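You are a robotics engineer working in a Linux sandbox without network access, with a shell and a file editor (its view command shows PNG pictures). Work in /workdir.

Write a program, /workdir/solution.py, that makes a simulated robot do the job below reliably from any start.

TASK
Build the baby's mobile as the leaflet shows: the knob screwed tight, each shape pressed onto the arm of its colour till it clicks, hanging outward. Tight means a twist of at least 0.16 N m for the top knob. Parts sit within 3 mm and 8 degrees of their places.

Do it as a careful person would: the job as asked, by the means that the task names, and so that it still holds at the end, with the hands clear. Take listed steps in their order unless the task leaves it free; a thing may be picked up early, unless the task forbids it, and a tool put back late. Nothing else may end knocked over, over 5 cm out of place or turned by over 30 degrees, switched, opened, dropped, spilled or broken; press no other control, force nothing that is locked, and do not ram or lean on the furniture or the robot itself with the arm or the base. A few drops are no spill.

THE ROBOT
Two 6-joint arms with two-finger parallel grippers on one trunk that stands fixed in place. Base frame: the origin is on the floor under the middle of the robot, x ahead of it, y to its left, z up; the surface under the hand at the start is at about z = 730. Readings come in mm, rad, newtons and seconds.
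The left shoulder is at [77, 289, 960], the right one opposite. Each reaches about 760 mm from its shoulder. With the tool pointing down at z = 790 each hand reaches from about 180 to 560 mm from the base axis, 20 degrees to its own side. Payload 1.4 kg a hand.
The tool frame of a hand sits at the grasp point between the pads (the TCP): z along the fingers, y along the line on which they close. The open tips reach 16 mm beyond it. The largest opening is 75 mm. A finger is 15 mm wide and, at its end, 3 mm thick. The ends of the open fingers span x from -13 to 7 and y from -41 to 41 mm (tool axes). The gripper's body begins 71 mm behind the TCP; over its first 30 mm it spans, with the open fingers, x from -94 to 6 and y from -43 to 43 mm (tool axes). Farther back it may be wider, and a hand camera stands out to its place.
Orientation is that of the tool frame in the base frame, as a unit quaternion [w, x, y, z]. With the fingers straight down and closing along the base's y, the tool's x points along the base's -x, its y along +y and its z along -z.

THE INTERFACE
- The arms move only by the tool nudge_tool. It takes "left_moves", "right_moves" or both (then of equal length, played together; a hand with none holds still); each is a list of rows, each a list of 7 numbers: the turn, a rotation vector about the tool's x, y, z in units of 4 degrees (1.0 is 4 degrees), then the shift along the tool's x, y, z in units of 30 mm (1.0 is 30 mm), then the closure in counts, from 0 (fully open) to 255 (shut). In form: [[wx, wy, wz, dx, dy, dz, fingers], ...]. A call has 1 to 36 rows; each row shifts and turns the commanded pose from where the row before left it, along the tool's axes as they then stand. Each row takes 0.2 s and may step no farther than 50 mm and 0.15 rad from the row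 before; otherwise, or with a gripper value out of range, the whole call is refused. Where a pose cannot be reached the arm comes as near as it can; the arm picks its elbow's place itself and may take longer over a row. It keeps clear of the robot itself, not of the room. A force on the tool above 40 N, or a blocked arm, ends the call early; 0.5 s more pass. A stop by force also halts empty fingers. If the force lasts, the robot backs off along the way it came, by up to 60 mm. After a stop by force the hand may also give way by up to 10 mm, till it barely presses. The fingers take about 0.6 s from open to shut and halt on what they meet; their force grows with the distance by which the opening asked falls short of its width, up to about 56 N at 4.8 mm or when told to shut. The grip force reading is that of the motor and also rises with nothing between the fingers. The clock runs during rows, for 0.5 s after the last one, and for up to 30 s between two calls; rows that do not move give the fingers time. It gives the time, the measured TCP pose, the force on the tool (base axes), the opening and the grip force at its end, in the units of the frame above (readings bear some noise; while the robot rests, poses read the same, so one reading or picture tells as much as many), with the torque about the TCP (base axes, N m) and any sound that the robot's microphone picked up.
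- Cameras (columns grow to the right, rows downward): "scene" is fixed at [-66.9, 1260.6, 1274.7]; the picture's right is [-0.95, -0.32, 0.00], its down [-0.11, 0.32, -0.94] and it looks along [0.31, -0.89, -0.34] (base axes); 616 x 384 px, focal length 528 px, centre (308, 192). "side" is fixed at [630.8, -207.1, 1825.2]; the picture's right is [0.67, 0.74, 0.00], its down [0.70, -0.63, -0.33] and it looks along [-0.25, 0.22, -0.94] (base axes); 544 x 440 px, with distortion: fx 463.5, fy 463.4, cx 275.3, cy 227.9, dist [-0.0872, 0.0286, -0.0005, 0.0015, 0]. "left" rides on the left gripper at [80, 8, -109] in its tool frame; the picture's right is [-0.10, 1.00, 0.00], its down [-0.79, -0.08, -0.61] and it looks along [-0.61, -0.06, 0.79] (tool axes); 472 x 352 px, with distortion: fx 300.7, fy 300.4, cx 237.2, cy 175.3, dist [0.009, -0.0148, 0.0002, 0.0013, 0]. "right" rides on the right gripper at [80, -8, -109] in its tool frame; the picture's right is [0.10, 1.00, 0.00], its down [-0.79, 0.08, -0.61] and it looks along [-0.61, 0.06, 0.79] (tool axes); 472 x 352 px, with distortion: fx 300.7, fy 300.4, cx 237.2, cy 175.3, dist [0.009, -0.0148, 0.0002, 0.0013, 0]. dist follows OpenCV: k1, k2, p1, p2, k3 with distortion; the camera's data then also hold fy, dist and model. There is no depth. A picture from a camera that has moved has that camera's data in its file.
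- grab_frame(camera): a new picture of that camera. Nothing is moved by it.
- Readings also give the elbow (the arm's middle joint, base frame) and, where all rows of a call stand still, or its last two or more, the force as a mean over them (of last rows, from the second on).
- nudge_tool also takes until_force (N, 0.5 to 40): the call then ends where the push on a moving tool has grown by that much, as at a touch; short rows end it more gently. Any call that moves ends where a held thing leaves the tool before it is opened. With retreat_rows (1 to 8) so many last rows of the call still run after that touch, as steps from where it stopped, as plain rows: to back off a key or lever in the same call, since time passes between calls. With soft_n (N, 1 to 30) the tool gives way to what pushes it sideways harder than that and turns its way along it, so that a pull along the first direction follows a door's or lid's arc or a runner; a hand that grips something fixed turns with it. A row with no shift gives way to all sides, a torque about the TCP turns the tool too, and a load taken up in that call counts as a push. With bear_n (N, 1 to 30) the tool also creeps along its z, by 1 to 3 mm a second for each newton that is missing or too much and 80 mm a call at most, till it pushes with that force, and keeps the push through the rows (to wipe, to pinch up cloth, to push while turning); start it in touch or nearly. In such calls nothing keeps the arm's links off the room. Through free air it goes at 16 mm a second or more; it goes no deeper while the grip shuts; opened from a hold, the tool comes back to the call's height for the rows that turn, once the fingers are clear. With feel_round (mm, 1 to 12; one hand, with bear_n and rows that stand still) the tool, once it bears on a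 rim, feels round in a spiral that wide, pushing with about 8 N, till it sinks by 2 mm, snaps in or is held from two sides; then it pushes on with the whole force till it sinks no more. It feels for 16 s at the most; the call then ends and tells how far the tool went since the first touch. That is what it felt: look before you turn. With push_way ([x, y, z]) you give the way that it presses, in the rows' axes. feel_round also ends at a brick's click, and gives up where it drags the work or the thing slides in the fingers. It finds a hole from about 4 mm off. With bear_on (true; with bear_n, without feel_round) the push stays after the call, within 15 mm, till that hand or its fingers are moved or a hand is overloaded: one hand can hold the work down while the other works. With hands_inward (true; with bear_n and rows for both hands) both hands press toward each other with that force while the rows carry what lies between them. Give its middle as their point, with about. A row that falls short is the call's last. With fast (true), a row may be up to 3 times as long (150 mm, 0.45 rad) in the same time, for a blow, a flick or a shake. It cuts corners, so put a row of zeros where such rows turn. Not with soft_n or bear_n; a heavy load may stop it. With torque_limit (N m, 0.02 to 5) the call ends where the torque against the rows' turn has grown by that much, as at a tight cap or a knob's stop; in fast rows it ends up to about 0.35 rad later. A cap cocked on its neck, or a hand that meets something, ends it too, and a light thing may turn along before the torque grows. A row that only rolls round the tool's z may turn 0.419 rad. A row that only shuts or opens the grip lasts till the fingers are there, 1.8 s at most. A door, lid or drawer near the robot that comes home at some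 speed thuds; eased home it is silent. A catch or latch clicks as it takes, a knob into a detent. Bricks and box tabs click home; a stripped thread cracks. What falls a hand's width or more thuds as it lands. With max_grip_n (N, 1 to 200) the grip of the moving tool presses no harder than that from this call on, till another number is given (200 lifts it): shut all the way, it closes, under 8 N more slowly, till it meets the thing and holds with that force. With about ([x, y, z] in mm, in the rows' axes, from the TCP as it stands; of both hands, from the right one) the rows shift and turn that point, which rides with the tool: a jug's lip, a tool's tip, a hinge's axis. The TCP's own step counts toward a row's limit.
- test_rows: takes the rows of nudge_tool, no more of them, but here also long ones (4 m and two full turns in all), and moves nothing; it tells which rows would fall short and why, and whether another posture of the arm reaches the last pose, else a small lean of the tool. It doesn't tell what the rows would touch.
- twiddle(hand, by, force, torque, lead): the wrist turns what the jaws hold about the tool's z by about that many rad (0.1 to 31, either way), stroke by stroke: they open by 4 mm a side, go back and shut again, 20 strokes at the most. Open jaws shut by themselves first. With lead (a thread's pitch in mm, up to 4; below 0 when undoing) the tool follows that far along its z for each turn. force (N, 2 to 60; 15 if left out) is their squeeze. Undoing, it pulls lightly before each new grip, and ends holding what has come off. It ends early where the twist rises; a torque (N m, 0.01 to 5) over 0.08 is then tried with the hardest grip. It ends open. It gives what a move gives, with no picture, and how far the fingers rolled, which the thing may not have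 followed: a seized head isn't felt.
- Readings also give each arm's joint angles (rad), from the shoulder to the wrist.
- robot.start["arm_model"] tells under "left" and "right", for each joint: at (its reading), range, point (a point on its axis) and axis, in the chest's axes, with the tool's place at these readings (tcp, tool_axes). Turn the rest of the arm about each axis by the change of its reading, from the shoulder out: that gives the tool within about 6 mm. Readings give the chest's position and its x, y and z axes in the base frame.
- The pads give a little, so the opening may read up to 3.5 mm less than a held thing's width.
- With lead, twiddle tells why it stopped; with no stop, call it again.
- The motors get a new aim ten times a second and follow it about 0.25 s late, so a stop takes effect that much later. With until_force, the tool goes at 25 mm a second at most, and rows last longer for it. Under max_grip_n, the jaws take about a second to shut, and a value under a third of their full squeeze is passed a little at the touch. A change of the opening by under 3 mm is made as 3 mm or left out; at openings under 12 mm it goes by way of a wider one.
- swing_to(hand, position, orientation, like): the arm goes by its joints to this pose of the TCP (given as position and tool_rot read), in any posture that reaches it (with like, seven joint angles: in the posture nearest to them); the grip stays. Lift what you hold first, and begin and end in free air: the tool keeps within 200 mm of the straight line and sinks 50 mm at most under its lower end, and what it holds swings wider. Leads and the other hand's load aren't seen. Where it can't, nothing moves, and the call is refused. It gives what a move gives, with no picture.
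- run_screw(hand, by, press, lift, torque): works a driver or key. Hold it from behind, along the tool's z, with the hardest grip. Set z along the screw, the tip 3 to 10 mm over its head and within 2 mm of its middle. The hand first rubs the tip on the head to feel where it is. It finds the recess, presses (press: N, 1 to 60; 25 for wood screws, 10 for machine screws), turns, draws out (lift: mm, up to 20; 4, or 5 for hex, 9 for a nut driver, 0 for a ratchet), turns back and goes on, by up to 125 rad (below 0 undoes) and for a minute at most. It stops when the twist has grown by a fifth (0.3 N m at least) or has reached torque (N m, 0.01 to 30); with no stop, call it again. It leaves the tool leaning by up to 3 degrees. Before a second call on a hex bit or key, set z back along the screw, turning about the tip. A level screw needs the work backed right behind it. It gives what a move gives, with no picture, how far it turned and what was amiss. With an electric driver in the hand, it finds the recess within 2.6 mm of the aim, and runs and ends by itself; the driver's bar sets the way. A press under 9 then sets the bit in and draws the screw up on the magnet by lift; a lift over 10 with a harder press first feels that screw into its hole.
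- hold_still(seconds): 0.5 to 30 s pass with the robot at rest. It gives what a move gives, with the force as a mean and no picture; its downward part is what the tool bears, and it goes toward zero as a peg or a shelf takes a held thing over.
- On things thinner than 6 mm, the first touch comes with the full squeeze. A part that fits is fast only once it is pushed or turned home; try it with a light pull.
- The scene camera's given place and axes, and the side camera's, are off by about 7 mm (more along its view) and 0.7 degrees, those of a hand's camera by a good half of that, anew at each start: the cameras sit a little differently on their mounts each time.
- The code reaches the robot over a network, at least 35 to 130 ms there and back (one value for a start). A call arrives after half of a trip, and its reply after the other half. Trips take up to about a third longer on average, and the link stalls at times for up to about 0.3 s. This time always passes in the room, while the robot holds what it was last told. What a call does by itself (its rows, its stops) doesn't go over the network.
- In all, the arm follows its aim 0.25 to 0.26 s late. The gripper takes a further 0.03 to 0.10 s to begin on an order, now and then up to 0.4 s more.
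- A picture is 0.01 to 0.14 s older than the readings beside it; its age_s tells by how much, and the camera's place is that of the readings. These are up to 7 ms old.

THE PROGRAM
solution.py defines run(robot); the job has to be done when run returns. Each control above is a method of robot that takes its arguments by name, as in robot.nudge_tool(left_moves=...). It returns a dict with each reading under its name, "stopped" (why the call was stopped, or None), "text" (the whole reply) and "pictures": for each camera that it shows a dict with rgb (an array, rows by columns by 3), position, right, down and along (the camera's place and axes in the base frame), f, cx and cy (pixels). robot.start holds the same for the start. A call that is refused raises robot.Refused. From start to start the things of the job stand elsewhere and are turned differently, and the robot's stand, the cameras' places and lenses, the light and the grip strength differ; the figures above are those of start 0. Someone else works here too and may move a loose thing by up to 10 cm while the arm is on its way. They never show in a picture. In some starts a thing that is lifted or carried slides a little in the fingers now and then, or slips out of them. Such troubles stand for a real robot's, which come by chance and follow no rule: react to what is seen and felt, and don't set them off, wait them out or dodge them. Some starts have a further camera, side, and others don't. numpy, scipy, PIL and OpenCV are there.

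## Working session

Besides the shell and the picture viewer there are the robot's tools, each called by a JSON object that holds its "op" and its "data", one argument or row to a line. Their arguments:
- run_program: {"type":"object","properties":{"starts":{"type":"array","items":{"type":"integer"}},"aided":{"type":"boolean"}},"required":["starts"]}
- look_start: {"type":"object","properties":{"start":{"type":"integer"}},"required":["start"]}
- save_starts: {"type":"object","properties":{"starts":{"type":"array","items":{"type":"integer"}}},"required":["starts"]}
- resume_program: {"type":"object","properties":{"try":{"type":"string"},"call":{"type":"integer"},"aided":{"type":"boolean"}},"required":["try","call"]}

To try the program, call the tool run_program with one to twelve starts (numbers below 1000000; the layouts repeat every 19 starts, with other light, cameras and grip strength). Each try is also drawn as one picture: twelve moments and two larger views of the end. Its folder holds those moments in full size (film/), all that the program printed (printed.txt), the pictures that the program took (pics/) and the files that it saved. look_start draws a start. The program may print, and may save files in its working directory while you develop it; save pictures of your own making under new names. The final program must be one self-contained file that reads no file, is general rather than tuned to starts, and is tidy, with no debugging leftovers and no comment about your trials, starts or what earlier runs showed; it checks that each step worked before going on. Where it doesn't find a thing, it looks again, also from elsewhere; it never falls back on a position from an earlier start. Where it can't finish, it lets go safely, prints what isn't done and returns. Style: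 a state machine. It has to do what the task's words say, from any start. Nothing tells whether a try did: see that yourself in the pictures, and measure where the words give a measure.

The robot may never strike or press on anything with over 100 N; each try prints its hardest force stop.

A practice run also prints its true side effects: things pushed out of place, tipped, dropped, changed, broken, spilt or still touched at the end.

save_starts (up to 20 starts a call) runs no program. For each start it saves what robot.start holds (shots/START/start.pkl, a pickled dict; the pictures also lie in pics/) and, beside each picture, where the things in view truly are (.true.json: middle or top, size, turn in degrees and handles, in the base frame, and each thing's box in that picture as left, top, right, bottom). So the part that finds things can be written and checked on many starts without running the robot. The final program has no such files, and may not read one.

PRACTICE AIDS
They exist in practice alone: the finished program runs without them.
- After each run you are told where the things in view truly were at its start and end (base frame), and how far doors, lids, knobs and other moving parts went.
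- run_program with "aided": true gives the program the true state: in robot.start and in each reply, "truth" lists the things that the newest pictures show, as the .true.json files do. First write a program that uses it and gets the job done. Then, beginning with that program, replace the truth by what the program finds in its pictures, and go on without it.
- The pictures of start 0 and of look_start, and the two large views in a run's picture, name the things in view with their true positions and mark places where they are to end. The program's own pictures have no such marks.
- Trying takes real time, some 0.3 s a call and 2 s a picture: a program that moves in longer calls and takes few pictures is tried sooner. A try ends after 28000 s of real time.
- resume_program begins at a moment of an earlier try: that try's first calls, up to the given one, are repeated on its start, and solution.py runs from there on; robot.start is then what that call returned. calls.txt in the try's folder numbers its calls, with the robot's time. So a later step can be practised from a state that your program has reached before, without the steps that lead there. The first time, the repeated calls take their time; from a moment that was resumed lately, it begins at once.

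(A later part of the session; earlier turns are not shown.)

View /workdir/v/a.png

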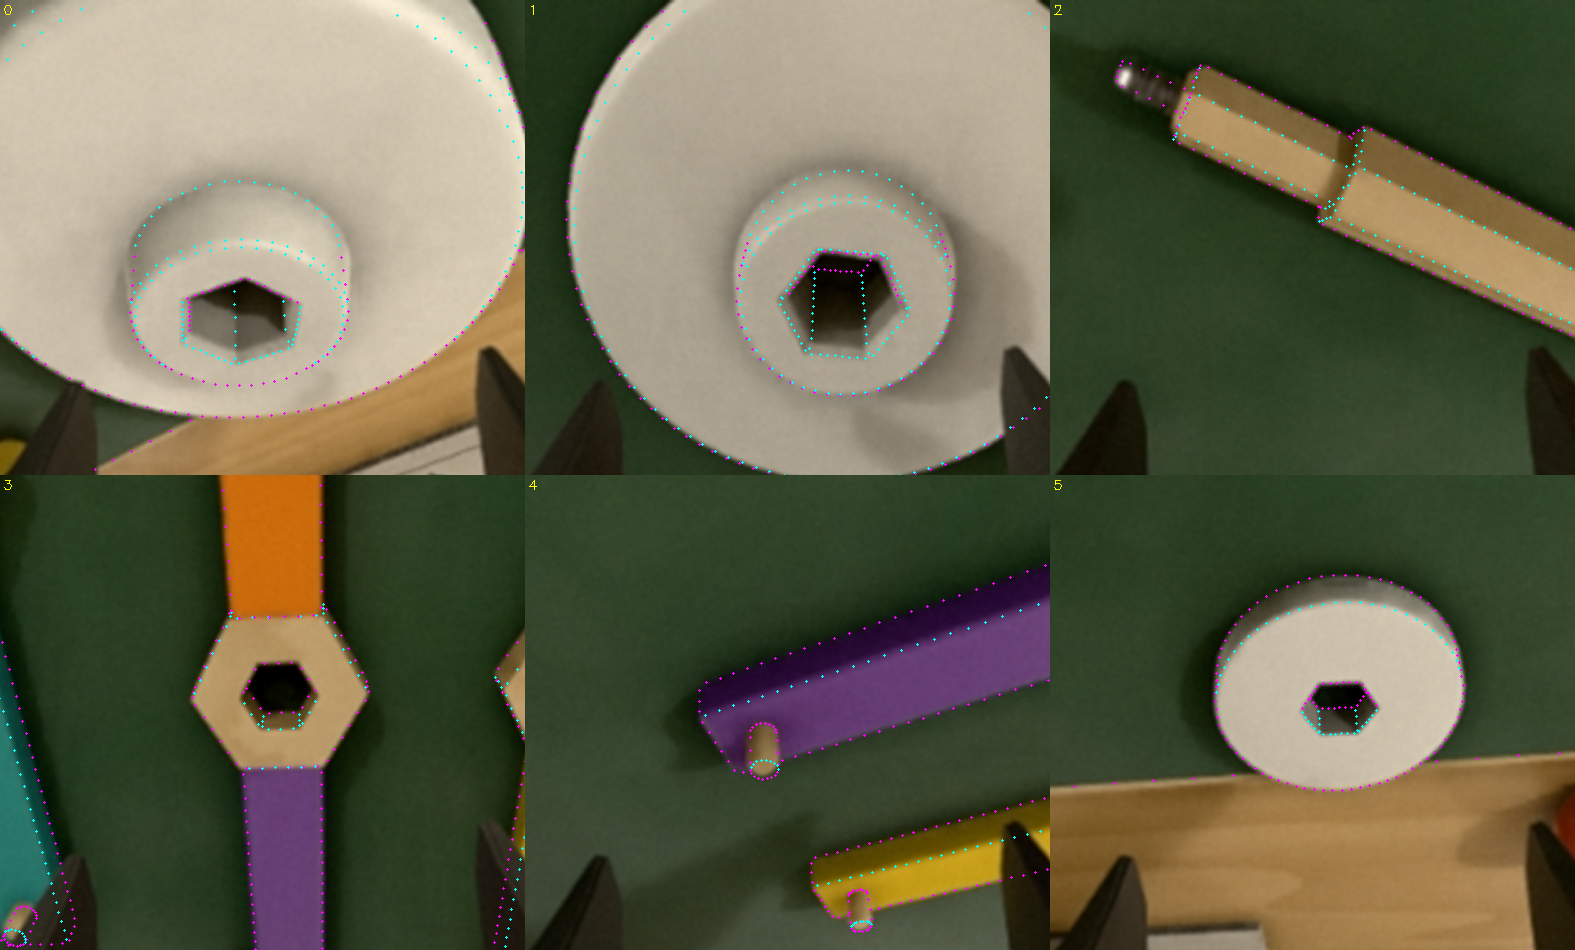

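```bash
cd /workdir; cat > dev/km3.py <<'E'
exec(open('dev/km2.py').read().split("def fit(")[0])
feats={'off':lambda e:np.ones(6),'g':lambda e:e['g'],'sg':lambda e:np.tanh(e['g']/.03)*[0,0,0,1,1,1],'q':lambda e:e['q']-[0,.5,1.5,.8,1.57,0],'e':lambda e:np.tanh(e['e']/.002),'el':lambda e:e['e']*50,'sin':lambda e:np.sin(e['q']),'cos':lambda e:np.cos(e['q']),'s2':lambda e:np.sin(2*e['q']),'c2':lambda e:np.cos(2*e['q']),'q2':lambda e:(e['q']-[0,.5,1.5,.8,1.57,0])**2}
def fit(key,terms,show=False):
    d=D[key];side=key[1];Mt=T4(*camT(side))
    for e in d:
        e['g']=grav(side,e['q']);e['e']=e['qc']-e['q']
        Cv=np.linalg.inv(e['H']+np.eye(6)*1e-6)*2+np.diag([.2,.2,.2,.0005,.0005,.0005])**2;e['W']=np.linalg.cholesky(np.linalg.inv(Cv)).T
    tt=[t for t in terms if t in feats];F=np.array([[feats[t](e) for t in tt] for e in d]);B=T4([60,300*SG[side],960],np.eye(3))
    pri=np.r_[[4]*3,[.03]*3,([3]*3+[.02]*3) if 'base' in terms else [1e-5]*6,[3 if 'len' in terms else 1e-5]*4,[.01 if 'bend' in terms else 1e-7]*6,[.1]*6*len(tt)];x=np.zeros(len(pri))
    for it in range(10):
        H=np.diag(1/pri**2);b=x/pri**2;E=[];Z=[];Q=[]
        for k,e in enumerate(d):
            q=e['q']+(x[22:].reshape(-1,6)*F[k]).sum(0);P,A=axes(side,q);Tb=B@ex(x[6:12])@inv(B);T=T4(*fk(side,q))
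            dirs=np.array([unit(P[2]-P[1]),unit(P[3]-P[2]),unit(P[4]-P[3]),A[1]]);T[:3,3]+=x[12:16]@dirs
            T=T@Mt@ex(x[:6]);R=T[:3,:3];c=T[:3,3]
            tw=lambda a,p:np.r_[R.T@np.cross(a,c-p),R.T@a]
            Jq=np.stack([tw(A[j],P[j]) for j in range(6)],1)
            Jb=np.stack([np.r_[R.T@a,0,0,0] for a in np.eye(3)]+[tw(a,B[:3,3]) for a in np.eye(3)],1)
            Jx=np.stack([tw(dirs[0],P[1]),tw(np.cross(dirs[0],A[1]),P[1]),tw(dirs[1],P[2]),tw(np.cross(dirs[1],A[1]),P[2]),tw(dirs[2],P[3]),tw(np.cross(A[4],A[5]),P[4])],1)
            J=np.hstack([np.eye(6),Jb,np.stack([np.r_[R.T@a,0,0,0] for a in dirs],1),Jx]+[Jq*f for f in F[k]])
            r=ln(inv(e['T'])@Tb@T@ex(Jx@x[16:22]));z=e['W']@r;w=1/(1+z@z/24);WJ=e['W']@J;H+=w*WJ.T@WJ;b+=w*WJ.T@z;E.append(r);Z.append(z);Q.append(np.linalg.solve(Jq,r))
        x-=np.linalg.solve(H,b)
    E=np.array(E)*[1,1,1,57.3,57.3,57.3];sd=np.sqrt(np.diag(np.linalg.inv(H)))
    print(key,terms,'chi',round(np.median(np.abs(Z))*1.48,2),'res',np.median(np.abs(E),0)*1.48)
    if show:
        print('   mount',x[:6]*[1,1,1,57.3,57.3,57.3],'base',x[6:12]*[1,1,1,57.3,57.3,57.3],'len',x[12:16],'bend',x[16:22]*57.3)
        for t,v,s in zip(tt,x[22:].reshape(-1,6),sd[22:].reshape(-1,6)): print('   ',t,np.degrees(v),'+-',np.degrees(s))
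    return x,E,np.array(Q)
if __name__=='__main__':
  for key in [('start13','left'),('start3','right')]:
    for terms in ([],['g'],['q'],['e'],['len'],['bend'],['g','e'],['g','e','q'],['g','e','sg'],['g','e','sin','cos'],['g','e','s2','c2'],['g','e','len','bend']): fit(key,['off','base']+terms)
  for key in D: fit(key,['off','g','q','e','base'],True)
E
export OMP_NUM_THREADS=1; time python3 dev/km3.py
```

```text
('start13', 'left') ['off', 'base'] chi 2.79 res [0.77 1.06 0.66 0.25 0.15 0.18]
('start13', 'left') ['off', 'base', 'g'] chi 2.29 res [0.64 0.82 0.6  0.16 0.16 0.14]
('start13', 'left') ['off', 'base', 'q'] chi 2.6 res [0.82 0.97 0.72 0.19 0.17 0.16]
('start13', 'left') ['off', 'base', 'e'] chi 2.48 res [0.75 0.79 0.61 0.19 0.14 0.16]
('start13', 'left') ['off', 'base', 'len'] chi 2.57 res [0.69 0.98 0.7  0.24 0.16 0.17]
('start13', 'left') ['off', 'base', 'bend'] chi 2.66 res [0.67 1.1  0.68 0.26 0.12 0.2 ]
('start13', 'left') ['off', 'base', 'g', 'e'] chi 2.09 res [0.79 0.66 0.56 0.15 0.15 0.11]
('start13', 'left') ['off', 'base', 'g', 'e', 'q'] chi 2.0 res [0.55 0.67 0.61 0.14 0.12 0.12]
('start13', 'left') ['off', 'base', 'g', 'e', 'sg'] chi 2.0 res [0.82 0.67 0.52 0.13 0.13 0.11]
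('start13', 'left') ['off', 'base', 'g', 'e', 'sin', 'cos'] chi 2.0 res [0.63 0.67 0.57 0.14 0.12 0.11]
('start13', 'left') ['off', 'base', 'g', 'e', 's2', 'c2'] chi 1.98 res [0.66 0.72 0.57 0.14 0.13 0.1 ]
('start13', 'left') ['off', 'base', 'g', 'e', 'len', 'bend'] chi 1.99 res [0.63 0.64 0.52 0.13 0.13 0.11]
('start3', 'right') ['off', 'base'] chi 2.33 res [0.62 0.76 0.5  0.11 0.13 0.12]
('start3', 'right') ['off', 'base', 'g'] chi 2.25 res [0.55 0.78 0.49 0.1  0.13 0.1 ]
('start3', 'right') ['off', 'base', 'q'] chi 2.23 res [0.63 0.8  0.5  0.08 0.13 0.1 ]
('start3', 'right') ['off', 'base', 'e'] chi 2.3 res [0.54 0.75 0.44 0.08 0.13 0.11]
('start3', 'right') ['off', 'base', 'len'] chi 2.3 res [0.42 0.76 0.52 0.11 0.13 0.12]
('start3', 'right') ['off', 'base', 'bend'] chi 2.16 res [0.63 0.92 0.51 0.12 0.12 0.09]
('start3', 'right') ['off', 'base', 'g', 'e'] chi 2.27 res [0.56 0.77 0.52 0.08 0.12 0.09]
('start3', 'right') ['off', 'base', 'g', 'e', 'q'] chi 2.12 res [0.58 0.75 0.53 0.08 0.12 0.09]
('start3', 'right') ['off', 'base', 'g', 'e', 'sg'] chi 2.24 res [0.56 0.76 0.52 0.08 0.12 0.09]
('start3', 'right') ['off', 'base', 'g', 'e', 'sin', 'cos'] chi 2.06 res [0.51 0.67 0.41 0.11 0.13 0.1 ]
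('start3', 'right') ['off', 'base', 'g', 'e', 's2', 'c2'] chi 1.94 res [0.49 0.73 0.39 0.11 0.11 0.1 ]
('start3', 'right') ['off', 'base', 'g', 'e', 'len', 'bend'] chi 2.08 res [0.47 0.82 0.4  0.11 0.12 0.1 ]
('start13', 'left') ['off', 'g', 'q', 'e', 'base'] chi 2.0 res [0.55 0.67 0.61 0.14 0.12 0.12]
   mount [-1.53 -3.15  0.59 -0.36 -0.11  0.46] base [15.61 -0.46 -4.34  0.15 -1.01 -0.  ] len [-0.  0.  0.  0.] bend [-0. -0. -0.  0.  0. -0.]
    off [0.07 0.86 0.7  3.22 0.2  1.56] +- [1.12 0.38 0.17 0.12 0.02 1.22]
    g [ 0.   -0.02 -0.04  0.88  6.19  0.  ] +- [5.73 0.04 0.04 0.09 3.09 5.73]
    q [ 0.06  0.33 -0.14  0.24  2.13  0.07] +- [0.03 0.3  0.05 0.08 1.23 0.01]
    e [-0.08 -0.03 -0.02 -0.04 -0.06  0.01] +- [0.01 0.01 0.01 0.01 0.01 0.01]
('start13', 'right') ['off', 'g', 'q', 'e', 'base'] chi 1.89 res [0.73 0.74 0.73 0.11 0.07 0.11]
   mount [ 1.27  1.33 -2.09  0.06  0.53 -0.37] base [ 5.86  2.57 -1.28 -0.21 -0.62 -0.01] len [-0.  0.  0. -0.] bend [ 0. -0. -0.  0. -0. -0.]
    off [-0.24 -0.06  0.67  1.22 -0.19 -1.29] +- [1.13 0.66 0.68 0.25 0.05 1.23]
    g [ 0.    0.07 -0.13  0.84  8.19 -0.  ] +- [5.73 0.07 0.13 0.22 2.26 5.73]
    q [-0.14 -0.49 -0.07  0.31  2.67 -0.08] +- [0.06 0.52 0.08 0.17 0.86 0.02]
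    e [-0.02 -0.07 -0.01 -0.02 -0.02  0.09] +- [0.01 0.01 0.02 0.02 0.01 0.02]
('start3', 'left') ['off', 'g', 'q', 'e', 'base'] chi 1.64 res [0.38 0.93 0.37 0.09 0.07 0.12]
   mount [-0.45 -0.65 -2.26  0.2  -0.4   0.01] base [ 0.36  1.42 -0.57  0.04 -0.44  0.02] len [ 0.  0. -0. -0.] bend [ 0. -0. -0.  0. -0. -0.]
    off [-0.43 -0.99  1.11 -0.09 -1.79 -1.14] +- [1.12 0.63 0.61 0.27 0.02 1.22]
    g [ 0.    0.16 -0.25  1.32  2.91  0.  ] +- [5.73 0.07 0.12 0.19 3.24 5.73]
    q [-0.   -0.98  0.13  0.46  0.76  0.01] +- [0.03 0.5  0.07 0.17 1.28 0.01]
    e [ 0.01 -0.04 -0.03  0.02 -0.05  0.02] +- [0.01 0.01 0.01 0.01 0.01 0.01]
('start3', 'right') ['off', 'g', 'q', 'e', 'base'] chi 2.12 res [0.58 0.75 0.53 0.08 0.12 0.09]
   mount [-0.14 -1.77  2.17  0.18  0.16  0.19] base [ 1.31 -1.28 -3.37 -0.09 -1.13  0.01] len [-0.  0.  0. -0.] bend [ 0. -0. -0.  0. -0. -0.]
    off [ 0.26  0.55 -1.21  0.89  0.59  0.01] +- [1.13 0.66 0.75 0.28 0.05 1.23]
    g [ 0.    0.07  0.12  0.34 -5.3   0.  ] +- [5.73 0.06 0.13 0.25 2.18 5.73]
    q [ 0.14 -0.21  0.18  0.15 -2.31  0.01] +- [0.09 0.38 0.16 0.23 0.81 0.03]
    e [ 0.05 -0.02 -0.01  0.01 -0.05  0.02] +- [0.02 0.01 0.01 0.01 0.01 0.01]
('start18', 'left') ['off', 'g', 'q', 'e', 'base'] chi 1.59 res [0.36 0.55 0.39 0.07 0.08 0.04]
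   mount [ 0.44  0.2  -0.63 -0.54  0.3  -0.31] base [-8.53 -0.05  2.56 -0.16 -0.51 -0.02] len [ 0.  0.  0. -0.] bend [ 0. -0. -0.  0. -0. -0.]
    off [ 0.56 -0.51  0.66 -3.05  2.3   2.8 ] +- [1.12 0.65 0.48 0.16 0.02 1.23]
    g [0.   0.09 0.03 0.61 3.77 0.  ] +- [5.73 0.07 0.1  0.15 2.62 5.73]
    q [-0.01 -0.19  0.15  0.41  1.18  0.03] +- [0.03 0.51 0.07 0.11 1.05 0.01]
    e [-0.05 -0.07 -0.02 -0.01 -0.06 -0.03] +- [0.01 0.01 0.01 0.01 0.01 0.01]
('start18', 'right') ['off', 'g', 'q', 'e', 'base'] chi 1.63 res [0.47 0.49 0.29 0.09 0.11 0.08]
   mount [-0.05 -2.6   0.45 -0.14 -0.16  0.15] base [ 5.04 -0.79 -4.72 -0.08 -0.77  0.01] len [ 0. -0.  0. -0.] bend [-0.  0. -0. -0. -0.  0.]
    off [ 0.21 -0.77  0.54  1.19  1.    1.99] +- [1.13 0.76 0.65 0.22 0.03 1.22]
    g [ 0.    0.1  -0.05  0.15 -0.26 -0.  ] +- [5.73 0.08 0.12 0.2  2.13 5.73]
    q [ 0.18 -0.48 -0.22 -0.27 -0.39  0.02] +- [0.08 0.54 0.11 0.17 0.8  0.02]
    e [-0.1  -0.08 -0.02  0.03 -0.06  0.01] +- [0.01 0.01 0.01 0.01 0.01 0.01]
real	0m8.335s
user	0m8.294s
sys	0m0.040s
```

```bash
cd /workdir
python3 - <<'E'
exec(open('dev/km2.py').read().split("def fit(")[0])
for run in ('004_start13','004_start3','004_start18'):
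  L=pickle.load(open(f'runs/{run}/log.pkl','rb'))
  for side in SG:
    G=[e for e in L if e[0]=='go' and e[1]==side]
    qc=np.array([ik(side,e[2],e[3]) for e in G]);q=np.array([np.delete(e[4][side+'_joint angles'],2) for e in G]);g=np.array([grav(side,x) for x in q])[1:]
    E=(qc-q)[1:];d=np.diff(qc,axis=0);out=[]
    for j in range(6):
        ok=np.abs(d[:,j])>.06;A=np.stack([np.sign(d[ok,j]),np.ones(ok.sum())],1);x=np.linalg.lstsq(A,E[ok,j],rcond=None)[0]
        out.append([*x*1e3,np.std(E[ok,j]-A@x)*1e3])
    print(run,side,np.round(np.array(out).T,1).tolist())
for j in range(6): print(j,np.round(d[:24,j],2),'\n ',np.round(E[:24,j]*1e3,0),'\n ',np.round(g[:24,j],1)) if j in (0,1,2,3) else 0
E
```

```text
004_start13 left [[1.3, 4.0, 2.1, 9.5, 10.2, 11.4], [2.9, 0.7, -6.1, 4.4, 1.8, 2.4], [3.1, 4.3, 7.4, 5.5, 3.3, 4.3]]
004_start13 right [[2.0, 3.6, 2.2, 11.1, 11.3, 12.7], [-2.0, -3.5, 2.9, -1.5, -0.5, -3.5], [3.7, 5.1, 8.1, 6.1, 3.8, 4.5]]
004_start3 left [[-0.3, 4.2, 2.9, 7.6, 11.3, 13.4], [0.6, 2.8, -3.6, 0.3, 0.7, 0.7], [2.9, 3.3, 4.2, 4.1, 3.7, 6.3]]
004_start3 right [[-0.2, 4.8, 1.0, 11.8, 10.9, 12.6], [-2.9, 2.5, -4.1, 1.2, 0.9, -0.7], [2.1, 5.4, 10.1, 6.3, 3.3, 3.0]]
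004_start18 left [[0.0, 4.2, 3.4, 10.5, 9.7, 14.2], [-1.1, 1.2, -5.1, 4.0, -1.0, 0.3], [1.8, 3.2, 4.4, 4.3, 2.9, 3.0]]
004_start18 right [[0.6, 5.2, 3.0, 10.0, 10.9, 11.1], [-0.8, 1.1, -3.0, -0.9, 0.7, -1.2], [1.6, 3.6, 6.8, 6.1, 2.8, 2.4]]
0 [ 1.24  0.11  0.29 -0.26  0.05 -0.23  0.54 -0.41  0.46 -0.09  0.09  0.09 -0.09 -0.08 -0.62  0.19  0.37 -0.29  0.05 -0.25  0.1   0.1   0.09 -0.09] 
  [ 1.  1.  3. -2.  4.  0. -2.  1.  1. -2.  1.  2. -1.  1.  1.  3.  1.  1.  2. -3. -2. -0. -1. -2.] 
  [0. 0. 0. 0. 0. 0. 0. 0. 0. 0. 0. 0. 0. 0. 0. 0. 0. 0. 0. 0. 0. 0. 0. 0.]
1 [ 0.71 -0.29  0.46 -0.09 -0.13  0.2  -0.09  0.16 -0.37  0.09 -0.09 -0.09  0.09  0.01  0.1  -0.43 -0.03  0.7  -0.09 -0.18  0.03 -0.4  -0.09  0.09] 
  [ 6. -1. -2. -3. -6. 10.  4. 10. -2.  6. -2. -5.  8.  5.  7. -4. -2.  2. -6. -6.  4. -7. -4.  4.] 
  [ 9.9  8.1 10.8 10.6  9.7 10.8 10.2 11.3  9.   9.2  9.   8.5  8.9  9.   9.7  6.8  6.5 11.3 10.6  9.7  9.8  7.1  6.5  7.1]
2 [-0.73  0.32 -0.45  0.1   0.27 -0.54  0.16 -0.    0.58  0.09 -0.09 -0.09  0.09 -0.03 -0.13  0.59 -0.08 -0.95  0.17  0.    0.26  0.45  0.09 -0.09] 
  [-11.  -3.  10.  -5.   4. -11. -14.  -9.  -5.  -0.  -5.  -2.  -5.  -3.  -5.   5.  -6.   4.   0.   3.   1.   7.   4.  -7.] 
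  [5.  5.2 4.8 5.1 5.  5.  4.8 5.  5.  4.6 5.  5.2 5.  5.  5.  5.3 5.2 5.1 4.9 5.1 5.1 5.3 5.5 5.4]
3 [-0.07 -0.19  0.28 -0.27 -0.06  0.3   0.09 -0.27 -0.24 -0.09  0.09  0.09 -0.09  0.05  0.06 -0.54  0.3   0.35  0.1  -0.   -0.29 -0.31 -0.09  0.09] 
  [ -1.  -5.  -3.  -4. -12.  11.   7.  -2.  -7. -13.   7.  12.  -7.   4.   9. -17.  11.   4.   5.   1. -13. -15. -18.  14.] 
  [ 0.1  0.3 -0.   0.3  0.2  0.2  0.   0.2  0.2  0.1  0.2  0.3  0.2  0.2  0.2  0.6  0.4  0.3  0.   0.3  0.2  0.6  0.7  0.6]
```

```bash
cd /workdir; cat > dev/e4.py <<'E'
def run(robot):
    L=Arm(robot,'left'); R=Arm(robot,'right'); L.v=R.v=False
    R.goj([200,-480,1000],DOWN)
    L.goj([350,80,950],Rz(-30)@DOWN)
    q=ik('left',L.p,L.R);sc=np.array([1,1,1.5,2,2,2])*1e-3
    seq=list(range(0,21))+list(range(19,-21,-1))+list(range(-19,1))
    for k in seq: L.send([fk('left',q+sc*k)]); LOG[-1][4]['tag']='ramp'
    for k in range(4): L.send([],still=10); LOG[-1][4]['tag']='hold'
    # decaying dither
    rng=np.random.default_rng(0)
    for k in range(8):
        q1=q+rng.normal(0,.02,6);L.goq(q1)
        amp=np.array([6,9,12,20,20,20])*1e-3
        L.send([fk('left',q1+amp*(-1)**j*(1-j/10)*1.5) for j in range(11)]); LOG[-1][4]['tag']='dither'
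    for k in range(8):
        q1=q+rng.normal(0,.02,6);L.goq(q1)
        L.send([fk('left',q1+amp*(-1)**(j//2)*(1-(j//2)/8)*1.2) for j in range(17)]); LOG[-1][4]['tag']='dither2'
    dump()
E
cat dev/base1.py dev/e4.py > solution.py
```

```text
(no output)
```

{"op": "run_program", "data": {
  "starts": [3]
}}

```text
start 3: the program ran to its end; ended at 150 s after 119 calls; force stops 0; side effects: none; picture: runs/005_start3/film.png
truly, at the start (base frame, mm): weighted foot middle [527.0, 101.0, 760.0], turned -84.0 degrees; mobile mast middle [327.0, 118.0, 749.0], turned 117.0 degrees; hub disc middle [582.0, 327.0, 743.0], turned -23.0 degrees; yellow and blue arm middle [475.0, 409.0, 748.0], turned -90.0 degrees; pink and teal arm middle [305.0, 448.0, 748.0], turned -80.0 degrees; orange and purple arm middle [410.0, 409.0, 748.0], turned 90.0 degrees; top knob middle [461.0, 230.0, 751.0], turned 28.0 degrees; yellow hanging star middle [570.0, -85.0, 745.0], turned -121.0 degrees; blue hanging cloud middle [390.0, -267.0, 799.0], turned 0.0 degrees; pink hanging heart middle [303.0, -203.0, 745.0], turned -116.0 degrees; teal hanging fish middle [520.0, -266.0, 800.0], turned 0.0 degrees; orange hanging sun middle [357.0, -107.0, 745.0], turned 84.0 degrees; purple hanging moon middle [592.0, -168.0, 755.0], turned 3.0 degrees; green project board middle [427.0, 119.0, 782.0], turned -90.0 degrees
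truly, at the end (base frame, mm): weighted foot middle [527.0, 101.0, 760.0], turned -84.0 degrees; mobile mast middle [327.0, 118.0, 749.0], turned 117.0 degrees; hub disc middle [582.0, 327.0, 743.0], turned -23.0 degrees; yellow and blue arm middle [475.0, 409.0, 748.0], turned -90.0 degrees; pink and teal arm middle [305.0, 448.0, 748.0], turned -80.0 degrees; orange and purple arm middle [410.0, 409.0, 748.0], turned 90.0 degrees; top knob middle [461.0, 230.0, 751.0], turned 28.0 degrees; yellow hanging star middle [570.0, -85.0, 745.0], turned -121.0 degrees; blue hanging cloud middle [390.0, -267.0, 799.0], turned 0.0 degrees; pink hanging heart middle [303.0, -203.0, 745.0], turned -116.0 degrees; teal hanging fish middle [520.0, -266.0, 800.0], turned 0.0 degrees; orange hanging sun middle [357.0, -107.0, 745.0], turned 84.0 degrees; purple hanging moon middle [592.0, -168.0, 755.0], turned 3.0 degrees; green project board middle [427.0, 119.0, 782.0], turned -90.0 degrees; baby mobile leaflet middle [760.0, 84.0, 863.0], turned -89.0 degrees
```

```bash
cd /workdir; python3 -c "import matplotlib" ; cat > plot.py <<'E'
import numpy as np,cv2
def plot(series,w=420,h=300,title='',line=True):
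    im=np.full((h,w,3),255,np.uint8);A=np.concatenate([np.c_[x,y] for x,y in series]);lo,hi=A.min(0),A.max(0)+1e-9
    f=lambda x,y:np.c_[30+(np.array(x)-lo[0])/(hi[0]-lo[0])*(w-40),h-20-(np.array(y)-lo[1])/(hi[1]-lo[1])*(h-40)].astype(np.int32)
    for k,(x,y) in enumerate(series):
        c=[(200,0,0),(0,0,220),(0,150,0),(0,140,220),(150,0,150),(0,0,0)][k%6];P=f(x,y)
        if line: cv2.polylines(im,[P],False,c,1)
        for p in P: cv2.circle(im,tuple(p.tolist()),2,c,-1)
    cv2.putText(im,f'{title} x {lo[0]:.1f}..{hi[0]:.1f} y {lo[1]:.1f}..{hi[1]:.1f}',(30,12),0,.42,(0,0,0));return im
E
python3 - <<'E'
exec(open('dev/km2.py').read().split("def fit(")[0])
from plot import plot
L=pickle.load(open('runs/005_start3/log.pkl','rb'));s='left'
def get(tag):
    G=[e for e in L if e[4].get('tag')==tag]
    return np.array([ik(s,e[2],e[3]) for e in G]),np.array([ik(s,np.array(e[4][s+'_position']),q2R(e[4][s+'_tool_rot'])) for e in G]),np.array([np.delete(e[4][s+'_joint angles'],2) for e in G]),G
qc,q,qj,G=get('ramp');q0=qc[0]
mont([plot([((qc-q0)[:,j]*1e3,(q-q0)[:,j]*1e3),((qc-q0)[:,j]*1e3,(qj-q0)[:,j]*1e3)],title=f'j{j+1}') for j in range(6)],'v/a.png',3,1,['']*6)
tau=[]
for e,x in zip(G,q):
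    P,A=axes(s,x);p=np.array(e[4][s+'_position']);tau.append(np.cross(A,(p-P)/1e3)@e[4][s+'_force']+A@e[4][s+'_wrist_torque'])
tau=np.array(tau)
for j in range(6): c=np.polyfit((qc-q)[:,j],tau[:,j],1);print(j,c,np.std(tau[:,j]-np.polyval(c,(qc-q)[:,j])))
for t in ('hold','dither','dither2'):
    qc,q,qj,G=get(t);print(t);print(np.round((qc-qj)*1e3,0))
print(G[-1][4]['text'])
E
```

```text
0 [-18.06  -0.01] 0.19529388177950202
1 [-22.03   0.13] 0.5191416440428976
2 [-1.25  0.08] 1.1978061422526103
3 [42.56 -0.02] 0.8938577526018073
4 [0.02 0.  ] 0.09321140407754888
5 [-7.83 -0.  ] 0.037390074830512945
hold
[[ 0.  3.  0.  5. 11.  6.]
 [ 0.  3.  0.  5. 11.  6.]
 [ 0.  3.  0.  5. 11.  6.]
 [ 0.  3.  0.  5. 11.  6.]]
dither
[[  1.   2.  -2.   0.  -2.   0.]
 [  1.   3.  -5.  -1.   1.  -2.]
 [ -1.  -3.   9.  -2.  -0.  -2.]
 [ -0.   1.  -5.  -1.  -2.  -1.]
 [  1.  -0.  -8.   2.   2.  -1.]
 [ -1.   4.  -4.   3.  -1.   0.]
 [  2.   4. -10.   1.  -0.   1.]
 [  1.  -2.   3.  -5.  -0.   1.]]
dither2
[[-0.  1. -5.  0. -0.  1.]
 [ 1. -1.  1.  1. -3.  1.]
 [-0. -4.  4. -2.  1.  2.]
 [-3.  1.  3. -5.  1. -1.]
 [ 2.  3. -6.  5.  1.  2.]
 [ 1.  1. -1. -0.  1.  3.]
 [ 1. -1. -0. -3.  3.  3.]
 [ 3. -4. -1. -1.  2.  2.]]
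clock: 150.3
left_position: [355.6, 79.7, 939.1]
left_tool_rot: [-0.005, 0.245, 0.969, 0.004]
left_force: [3.5, -3.1, 0.8]
left_wrist_torque: [0.01, 0.06, 0.02]
left_opening: 74.9
left_finger_force: 0.1
left_joint angles: [0.627, 0.574, 0.0, 1.25, 1.332, 1.574, 0.131]
left_elbow: [192.2, 203.9, 1181.9]
right_position: [196.9, -478.7, 998.7]
right_tool_rot: [-0.001, 0.003, 1.0, -0.001]
right_force: [-0.6, 0.1, -0.1]
right_wrist_torque: [0.01, 0.0, 0.0]
right_opening: 74.9
right_finger_force: 0.0
right_joint angles: [-0.778, -0.065, 0.0, 1.815, 1.393, 1.573, -0.773]
right_elbow: [62.0, -302.0, 1222.9]
left joints allow a turn about the tool's z of: [2.269, -1.92]
chest position: [-0.0, 0.0, 959.8]
chest axes: [[1.0, 0.0, 0.0], [0.0, 1.0, 0.0], [0.0, 0.0, 1.0]]Traceback (most recent call last):
  File "<string>", line 1, in <module>
    import matplotlib
ModuleNotFoundError: No module named 'matplotlib'
```

View /workdir/v/a.png

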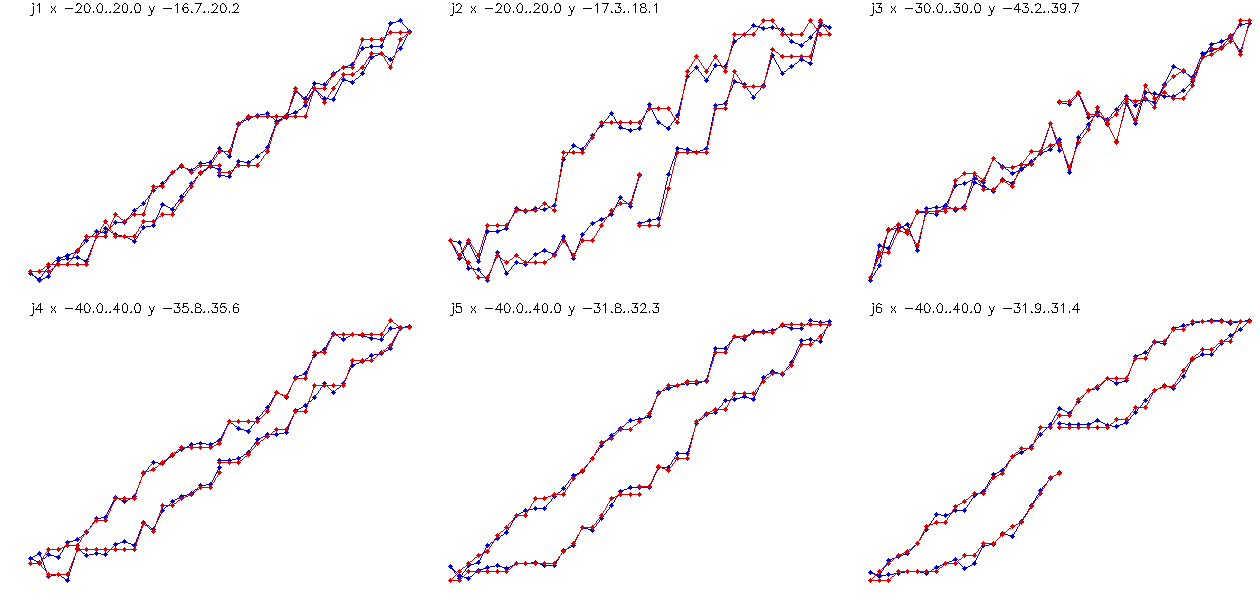

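```bash
cd /workdir; cat > dev/e4.py <<'E'
def run(robot):
    L=Arm(robot,'left'); R=Arm(robot,'right'); L.v=R.v=False
    def tag(t): LOG[-1][4]['tag']=t
    R.goj([200,-480,1000],DOWN)
    L.goj([350,80,950],Rz(-30)@DOWN)
    q=ik('left',L.p,L.R)
    for k in range(6):
        L.send([fk('left',q+np.array([0,0,1.5e-3,0,0,0])*k)]); tag('s3')
        for j in range(3): L.send([],still=1); tag('s3')
    q=ik('left',L.p,L.R)
    for k in range(10):
        L.send([fk('left',q+np.array([0,0,0,0,0,1e-3])*k)]); tag('s6')
    L.goj([400,0,850],Rz(-30)@DOWN); L.go(L.p,g=255,still=4)
    L.go([400,-10,775]); tag('press')
    for z in list(range(770,700,-5))+list(range(710,775,10)):
        o=L.go([400,-10,z],still=2); tag('press')
    for f in (3,6,10):
        o=L.go([400,-10,730],until_force=f,step=3); tag('uf'); L.p,L.R=L.pose()
        L.go([400,-10,780]); tag('uf')
    L.go([400,-10,760])
    for f in (3,8,15):
        o=L.send([],still=15,bear_n=f); tag('bear'); print(o['text'].split('chest axes')[0][-200:]); 
        o=L.send([],still=2); tag('bear')
    L.go(L.p+[0,0,40]);tag('bear')
    dump()
E
cat dev/base1.py dev/e4.py > solution.py
```

```text
(no output)
```

{"op": "run_program", "data": {
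  "starts": [3],
  "aided": true
}}

```text
start 3: the program ran to its end; ended at 89 s after 74 calls; force stops 5, the hardest at 53 N; side effects: none; picture: runs/006_start3/film.png
truly, at the start (base frame, mm): weighted foot middle [527.0, 101.0, 760.0], turned -84.0 degrees; mobile mast middle [327.0, 118.0, 749.0], turned 117.0 degrees; hub disc middle [582.0, 327.0, 743.0], turned -23.0 degrees; yellow and blue arm middle [475.0, 409.0, 748.0], turned -90.0 degrees; pink and teal arm middle [305.0, 448.0, 748.0], turned -80.0 degrees; orange and purple arm middle [410.0, 409.0, 748.0], turned 90.0 degrees; top knob middle [461.0, 230.0, 751.0], turned 28.0 degrees; yellow hanging star middle [570.0, -85.0, 745.0], turned -121.0 degrees; blue hanging cloud middle [390.0, -267.0, 799.0], turned 0.0 degrees; pink hanging heart middle [303.0, -203.0, 745.0], turned -116.0 degrees; teal hanging fish middle [520.0, -266.0, 800.0], turned 0.0 degrees; orange hanging sun middle [357.0, -107.0, 745.0], turned 84.0 degrees; purple hanging moon middle [592.0, -168.0, 755.0], turned 3.0 degrees; green project board middle [427.0, 119.0, 782.0], turned -90.0 degrees
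truly, at the end (base frame, mm): weighted foot middle [527.0, 101.0, 760.0], turned -84.0 degrees; mobile mast middle [327.0, 118.0, 749.0], turned 117.0 degrees; hub disc middle [582.0, 327.0, 743.0], turned -23.0 degrees; yellow and blue arm middle [475.0, 409.0, 748.0], turned -90.0 degrees; pink and teal arm middle [305.0, 448.0, 748.0], turned -80.0 degrees; orange and purple arm middle [410.0, 409.0, 748.0], turned 90.0 degrees; top knob middle [461.0, 230.0, 751.0], turned 28.0 degrees; yellow hanging star middle [570.0, -85.0, 745.0], turned -121.0 degrees; blue hanging cloud middle [390.0, -267.0, 799.0], turned 0.0 degrees; pink hanging heart middle [303.0, -203.0, 745.0], turned -116.0 degrees; teal hanging fish middle [520.0, -266.0, 800.0], turned 0.0 degrees; orange hanging sun middle [357.0, -107.0, 745.0], turned 84.0 degrees; purple hanging moon middle [592.0, -168.0, 755.0], turned 3.0 degrees; green project board middle [427.0, 119.0, 782.0], turned -90.0 degrees; baby mobile leaflet middle [760.0, 84.0, 863.0], turned -89.0 degrees
); the commanded pose is now the measured one
left t 53.4 cmd [400. -10. 710.] err [-1.9 -0.8 44.2] rot [-0.29  0.67  0.25] F [5.3, -3.4, 15.1] op 0.0 stopped in row 3 (left hand): the force on the tool passed its limit at 53 N (the readings are from after the stop); the commanded pose is now the measured one
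left t 54.5 cmd [400. -10. 705.] err [-1.7 -0.8 49.5] rot [-0.27  0.31  0.22] F [5.7, -3.3, 13.9] op 0.0 stopped in row 3 (left hand): the force on the tool passed its limit at 53 N (the readings are from after the stop); the commanded pose is now the measured one
left t 55.7 cmd [400. -10. 710.] err [-1.9 -0.8 44.5] rot [-0.52  0.26  0.12] F [5.8, -3.5, 14.4] op 0.0 stopped in row 3 (left hand): the force on the tool passed its limit at 51 N (the readings are from after the stop); the commanded pose is now the measured one
left t 57.0 cmd [400. -10. 720.] err [-1.7 -0.6 34.3] rot [-0.12  0.87  0.35] F [5.3, -2.4, 14.2] op 0.0 stopped in row 4 (left hand): the force on the tool passed its limit at 43 N (the readings are from after the stop); the commanded pose is now the measured one
left t 64.2 cmd [400. -10. 730.] err [-4.8  2.2 28.6] rot [ 0.68  0.77 -0.02] F [-2.0, 2.8, 0.1] op 0.0 stopped in row 3 (left hand): the force on the tool changed by as much as was asked; the commanded pose now lies on the row's line, as far along as the tool got
left t 68.1 cmd [400. -10. 730.] err [-0.3  0.5 26.8] rot [0.03 0.11 0.11] F [-4.1, 3.2, 1.7] op 0.0 stopped in row 12 (left hand): the force on the tool changed by as much as was asked; the commanded pose now lies on the row's line, as far along as the tool got
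left t 72.0 cmd [400. -10. 730.] err [ 0.3  0.4 26.7] rot [0.03 0.11 0.14] F [-5.9, 4.9, 0.9] op 0.0 stopped in row 13 (left hand): the force on the tool changed by as much as was asked; the commanded pose now lies on the row's line, as far along as the tool got
t_joint angles: [-0.778, -0.065, 0.0, 1.815, 1.396, 1.574, -0.77]
right_elbow: [62.0, -301.9, 1222.9]
left joints allow a turn about the tool's z of: [2.269, -1.92]
chest position: [-0.1, 0.0, 959.8]

t_joint angles: [-0.778, -0.065, 0.0, 1.815, 1.396, 1.574, -0.77]
right_elbow: [62.0, -301.9, 1222.9]
left joints allow a turn about the tool's z of: [2.269, -1.92]
chest position: [-0.1, 0.0, 959.8]

t_joint angles: [-0.778, -0.065, 0.0, 1.817, 1.396, 1.574, -0.77]
right_elbow: [62.0, -301.9, 1222.9]
left joints allow a turn about the tool's z of: [2.269, -1.92]
chest position: [-0.2, 0.0, 959.8]
```

```bash
cd /workdir; python3 - <<'E'
exec(open('dev/km2.py').read().split("def fit(")[0])
L=pickle.load(open('runs/006_start3/log.pkl','rb'));s='left'
def get(tag):
    G=[e for e in L if e[4].get('tag')==tag]
    return np.array([ik(s,e[2],e[3]) for e in G]),np.array([ik(s,np.array(e[4][s+'_position']),q2R(e[4][s+'_tool_rot'])) for e in G]),np.array([np.delete(e[4][s+'_joint angles'],2) for e in G]),G
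for t in ('s3','s6'):
    qc,q,qj,G=get(t);print(t);print(np.round((qj-qj[0])*1e3,0).astype(int).T)
for t in ('press','uf','bear'):
  qc,q,qj,G=get(t);print(t)
  for e,a,b in zip(G,qc,qj):
    P,A=axes(s,b);p=np.array(e[4][s+'_position']);tau=np.cross(A,(p-P)/1e3)@e[4][s+'_force']+A@e[4][s+'_wrist_torque']
    print(e[4]['clock'],round(e[2][2]),p,np.round((a-b)*1e3).astype(int),e[4][s+'_force'],tau,[k for k in e[4] if 'mean' in k])
print(G[1][4]['text'][:600])
E
```

```text
s3
[[ 0  0  0  0  0  0  0  0  0  0  0  0  1  1  1  1  1  1  3  3  3  3  3  3]
 [ 0  0  0  0  0  0  0  0  0  0  0  2  0  0  0  0  0  0  0  0  7  7  7  7]
 [ 0  0  0  0  0  0  0  0  0 -2 -2 -2  1  1  1  1  3  5  5  5 -4 -4 -4 -4]
 [ 0  0  0  0  0  0  0  0  0  0  0  0 -2 -2 -2 -2 -2 -2 -2 -2  0  2  2  2]
 [ 0  0  0  0  0  0  0  0  0  0  0  0  0  0  0  0  0  0  0  0  0  0  0  0]
 [ 0  0  0  0  0  0  0  0  0  0  0  0  0  0  0  0  0  0  0  0  0  0  0  0]]
s6
[[ 0 -2 -2  0  0  0  0  0  0 -3]
 [ 0  0  0  0  0  0  0  0  0  0]
 [ 0  0  0  2  2  2  2  2  2  9]
 [ 0  0  2  0  0  0  0  0  0 -2]
 [ 0  0  0  5  5  5  5  5  5  4]
 [ 0 -2 -4 -2 -2 -2 -2 -2 -2 -2]]
press
37.3 775 [396.3  -7.9 777.5] [  0  15 -22  -2   4   3] [-0.8, 1.2, 0.8] [-0.1  -0.07  0.28  0.39  0.05 -0.09] []
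38.5 770 [399.2 -10.3 772.6] [  0  15 -17   8   4   3] [-1.3, 0.2, 2.0] [ 0.37 -0.63 -0.03  0.39 -0.16 -0.01] ['left_mean force', 'right_mean force']
39.8 765 [399.1  -9.6 767.1] [  0  10 -12   3   4   3] [-5.7, 4.7, 1.5] [ 0.23  0.82  2.01  1.89 -0.08 -0.11] ['left_mean force', 'right_mean force']
41.0 760 [398.7  -9.6 763.5] [  0  14 -15   3   4   3] [-2.9, 2.7, 1.7] [ 0.    0.07  0.92  1.06 -0.02 -0.06] ['left_mean force', 'right_mean force']
42.2 755 [398.9 -10.1 757.7] [ 0 10 -9  0  4  3] [-4.9, 5.2, 1.1] [-0.23  0.98  2.02  1.78  0.07 -0.1 ] ['left_mean force', 'right_mean force']
43.4 750 [399.3 -10.3 755.3] [ 0 14 -5 -7  4  3] [-3.3, 4.0, 6.3] [-0.32 -1.8   0.27  1.42  0.03 -0.09] ['left_mean force', 'right_mean force']
44.6 745 [399.2  -9.9 754.4] [  0  21  -2 -19   4   3] [-3.5, 4.6, 11.8] [-0.43 -4.16 -0.7   1.73  0.1  -0.14] ['left_mean force', 'right_mean force']
45.8 740 [398.7 -10.  753.6] [  0  30  -3 -26   4   2] [3.2, -2.7, 17.9] [-0.02 -8.8  -4.94 -0.31 -0.07 -0.02] ['left_mean force', 'right_mean force']
47.0 735 [397.9  -9.7 752.3] [ -2  37  -5 -36   4   2] [2.5, -2.0, 24.7] [ -0.02 -11.59  -5.97   0.22  -0.13  -0.06] ['left_mean force', 'right_mean force']
48.2 730 [397.   -8.9 750.6] [ -2  38   6 -56   4   2] [-0.2, 1.9, 28.2] [ -0.56 -12.3   -5.33   1.36   0.02  -0.09] ['left_mean force', 'right_mean force']
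49.5 725 [395.4  -8.  747.5] [ -2  40   9 -69   4   2] [3.0, -0.8, 30.8] [ -0.63 -14.2   -7.     0.61   0.01  -0.07] ['left_mean force', 'right_mean force']
50.7 720 [394.8  -7.2 745.5] [ -2  48   4 -75   4   2] [3.7, -2.4, 34.7] [ -0.32 -16.21  -8.22   0.44  -0.14  -0.  ] ['left_mean force', 'right_mean force']
52.2 715 [398.4 -10.2 754.1] [  0  70  21 -98   9   3] [1.1, -0.1, 15.2] [-0.31 -6.99 -3.41  0.33  0.   -0.02] ['left_mean force', 'right_mean force']
53.4 710 [398.1 -10.8 754.2] [   1   81   17 -104   11   -4] [5.3, -3.4, 15.1] [-0.49 -8.01 -4.99 -0.89 -0.01  0.02] []
54.5 705 [398.3 -10.8 754.5] [   0   98    7 -106    8   -4] [5.7, -3.3, 13.9] [-0.65 -7.54 -4.82 -1.01  0.    0.  ] []
55.7 710 [398.1 -10.8 754.5] [ -1  92  -1 -89  10  -3] [5.8, -3.5, 14.4] [-0.63 -7.82 -5.01 -1.05  0.01  0.03] []
57.0 720 [398.3 -10.6 754.3] [  1  57  27 -92  12  -4] [5.3, -2.4, 14.2] [-0.86 -7.5  -4.6  -0.77  0.05  0.03] ['left_mean force', 'right_mean force']
58.2 730 [394.6  -7.  745.1] [ -1  34  -8 -44   6  -3] [3.9, -0.8, 34.4] [ -0.93 -15.94  -7.83   0.73  -0.14   0.  ] ['left_mean force', 'right_mean force']
59.4 740 [396.6  -8.6 750.7] [  1  29 -16 -20   6  -3] [3.9, -1.9, 28.7] [ -0.55 -13.62  -7.03   0.21  -0.23   0.03] ['left_mean force', 'right_mean force']
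60.6 750 [398.2 -10.1 753.4] [ -1  15 -16   3   6  -3] [3.8, -1.6, 19.7] [-0.67 -9.68 -5.27 -0.22 -0.11  0.04] ['left_mean force', 'right_mean force']
61.8 760 [398.1 -10.3 755.5] [ -1   2 -23  21   5  -3] [0.1, 0.5, 8.5] [-0.22 -3.79 -1.69  0.36 -0.11  0.01] ['left_mean force', 'right_mean force']
63.0 770 [394.8  -7.3 758.7] [ -1  -9 -32  22   1  -3] [-1.4, 2.1, -1.1] [-0.27  0.91  0.89  0.47  0.1  -0.06] ['left_mean force', 'right_mean force']
uf
64.2 730 [395.2  -7.8 758.6] [ -3  55   4 -74   1  -3] [-2.0, 2.8, 0.1] [-0.32  0.61  0.98  0.78  0.06 -0.07] []
65.0 780 [403.9 -13.1 780.8] [ 1  2  2 15  1 -3] [-5.7, 5.0, 1.1] [ 0.01  0.87  1.91  1.87 -0.05 -0.01] []
68.1 730 [399.7  -9.5 756.8] [  2  46  19 -66   3  -3] [-4.1, 3.2, 1.7] [ 0.17  0.25  1.15  1.27 -0.05 -0.03] []
68.9 780 [401.6 -10.6 775.1] [ 1 -8 -3 17  2 -1] [0.0, -0.5, -2.0] [ 0.16  0.83  0.31 -0.17 -0.01  0.03] []
72.0 730 [400.3  -9.6 756.7] [  1  45  19 -65   2  -1] [-5.9, 4.9, 0.9] [ 0.14  1.16  2.09  1.87 -0.04 -0.04] []
73.0 780 [400.1  -9.5 775.6] [  1  -3 -11  16   1   0] [0.4, -1.8, -2.9] [ 0.5   0.99  0.14 -0.52 -0.17  0.04] []
bear
77.4 760 [399.4 -10.3 756.2] [ -2  -2 -13  16  -1   2] [6.3, -4.3, 5.7] [-0.52 -4.09 -3.38 -1.54  0.07  0.06] ['left_mean force', 'right_mean force']
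78.4 760 [399.4 -10.3 756.2] [ -2   0 -13  16  -1   2] [5.4, -4.1, 6.2] [-0.32 -4.12 -3.22 -1.3  -0.02  0.09] ['left_mean force', 'right_mean force']
82.0 760 [399.4 -10.1 755.2] [  0  -2 -15  18  -1   2] [-1.7, 2.1, 9.6] [-0.21 -3.76 -1.14  1.06 -0.02 -0.01] ['left_mean force', 'right_mean force']
83.0 760 [399.4 -10.1 755.2] [  0  -2 -15  18  -1   2] [-2.5, 2.2, 9.6] [-0.01 -3.67 -0.98  1.17 -0.04  0.02] ['left_mean force', 'right_mean force']
86.6 760 [398.9 -10.1 754. ] [ -2  -4 -15  19   1   0] [4.3, -2.7, 16.4] [-0.44 -8.31 -4.71 -0.39 -0.08  0.06] ['left_mean force', 'right_mean force']
87.6 760 [398.9 -10.2 754. ] [ -2  -4 -15  19   1   2] [4.9, -2.8, 16.8] [-0.58 -8.58 -4.94 -0.49 -0.03  0.04] ['left_mean force', 'right_mean force']
88.6 800 [399.7 -12.3 776.8] [ -4 -26 -43  72   1   2] [-0.8, -0.4, -1.6] [ 0.4   0.71  0.36 -0.06 -0.13  0.02] []
clock: 78.4
left_position: [399.4, -10.3, 756.2]
left_tool_rot: [-0.029, 0.252, 0.967, -0.013]
left_force: [5.4, -4.1, 6.2]
left_mean force: [5.6, -4.6, 6.42]
left_wrist_torque: [0.01, -0.03, 0.04]
left_opening: 0.0
left_finger_force: 0.0
left_joint angles: [0.705, 1.211, 0.0, 0.834, 1.136, 1.522, 0.192]
left_elbow: [263.9, 127.1, 1053.1]
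right_position: [195.9, -478.1, 998.5]
right_tool_rot: [-0.004, 0.004, 1.0, 0.0]
right_force: [0.4, -1.1, -0.5]
right_mean force: [0.36, -0.24, 0.22]
right_wrist_torque: [-0.01, 0.02, 0.02]
right_opening: 74.9
right_finger_force: 0.0
right_joint angles: [-0.7
```

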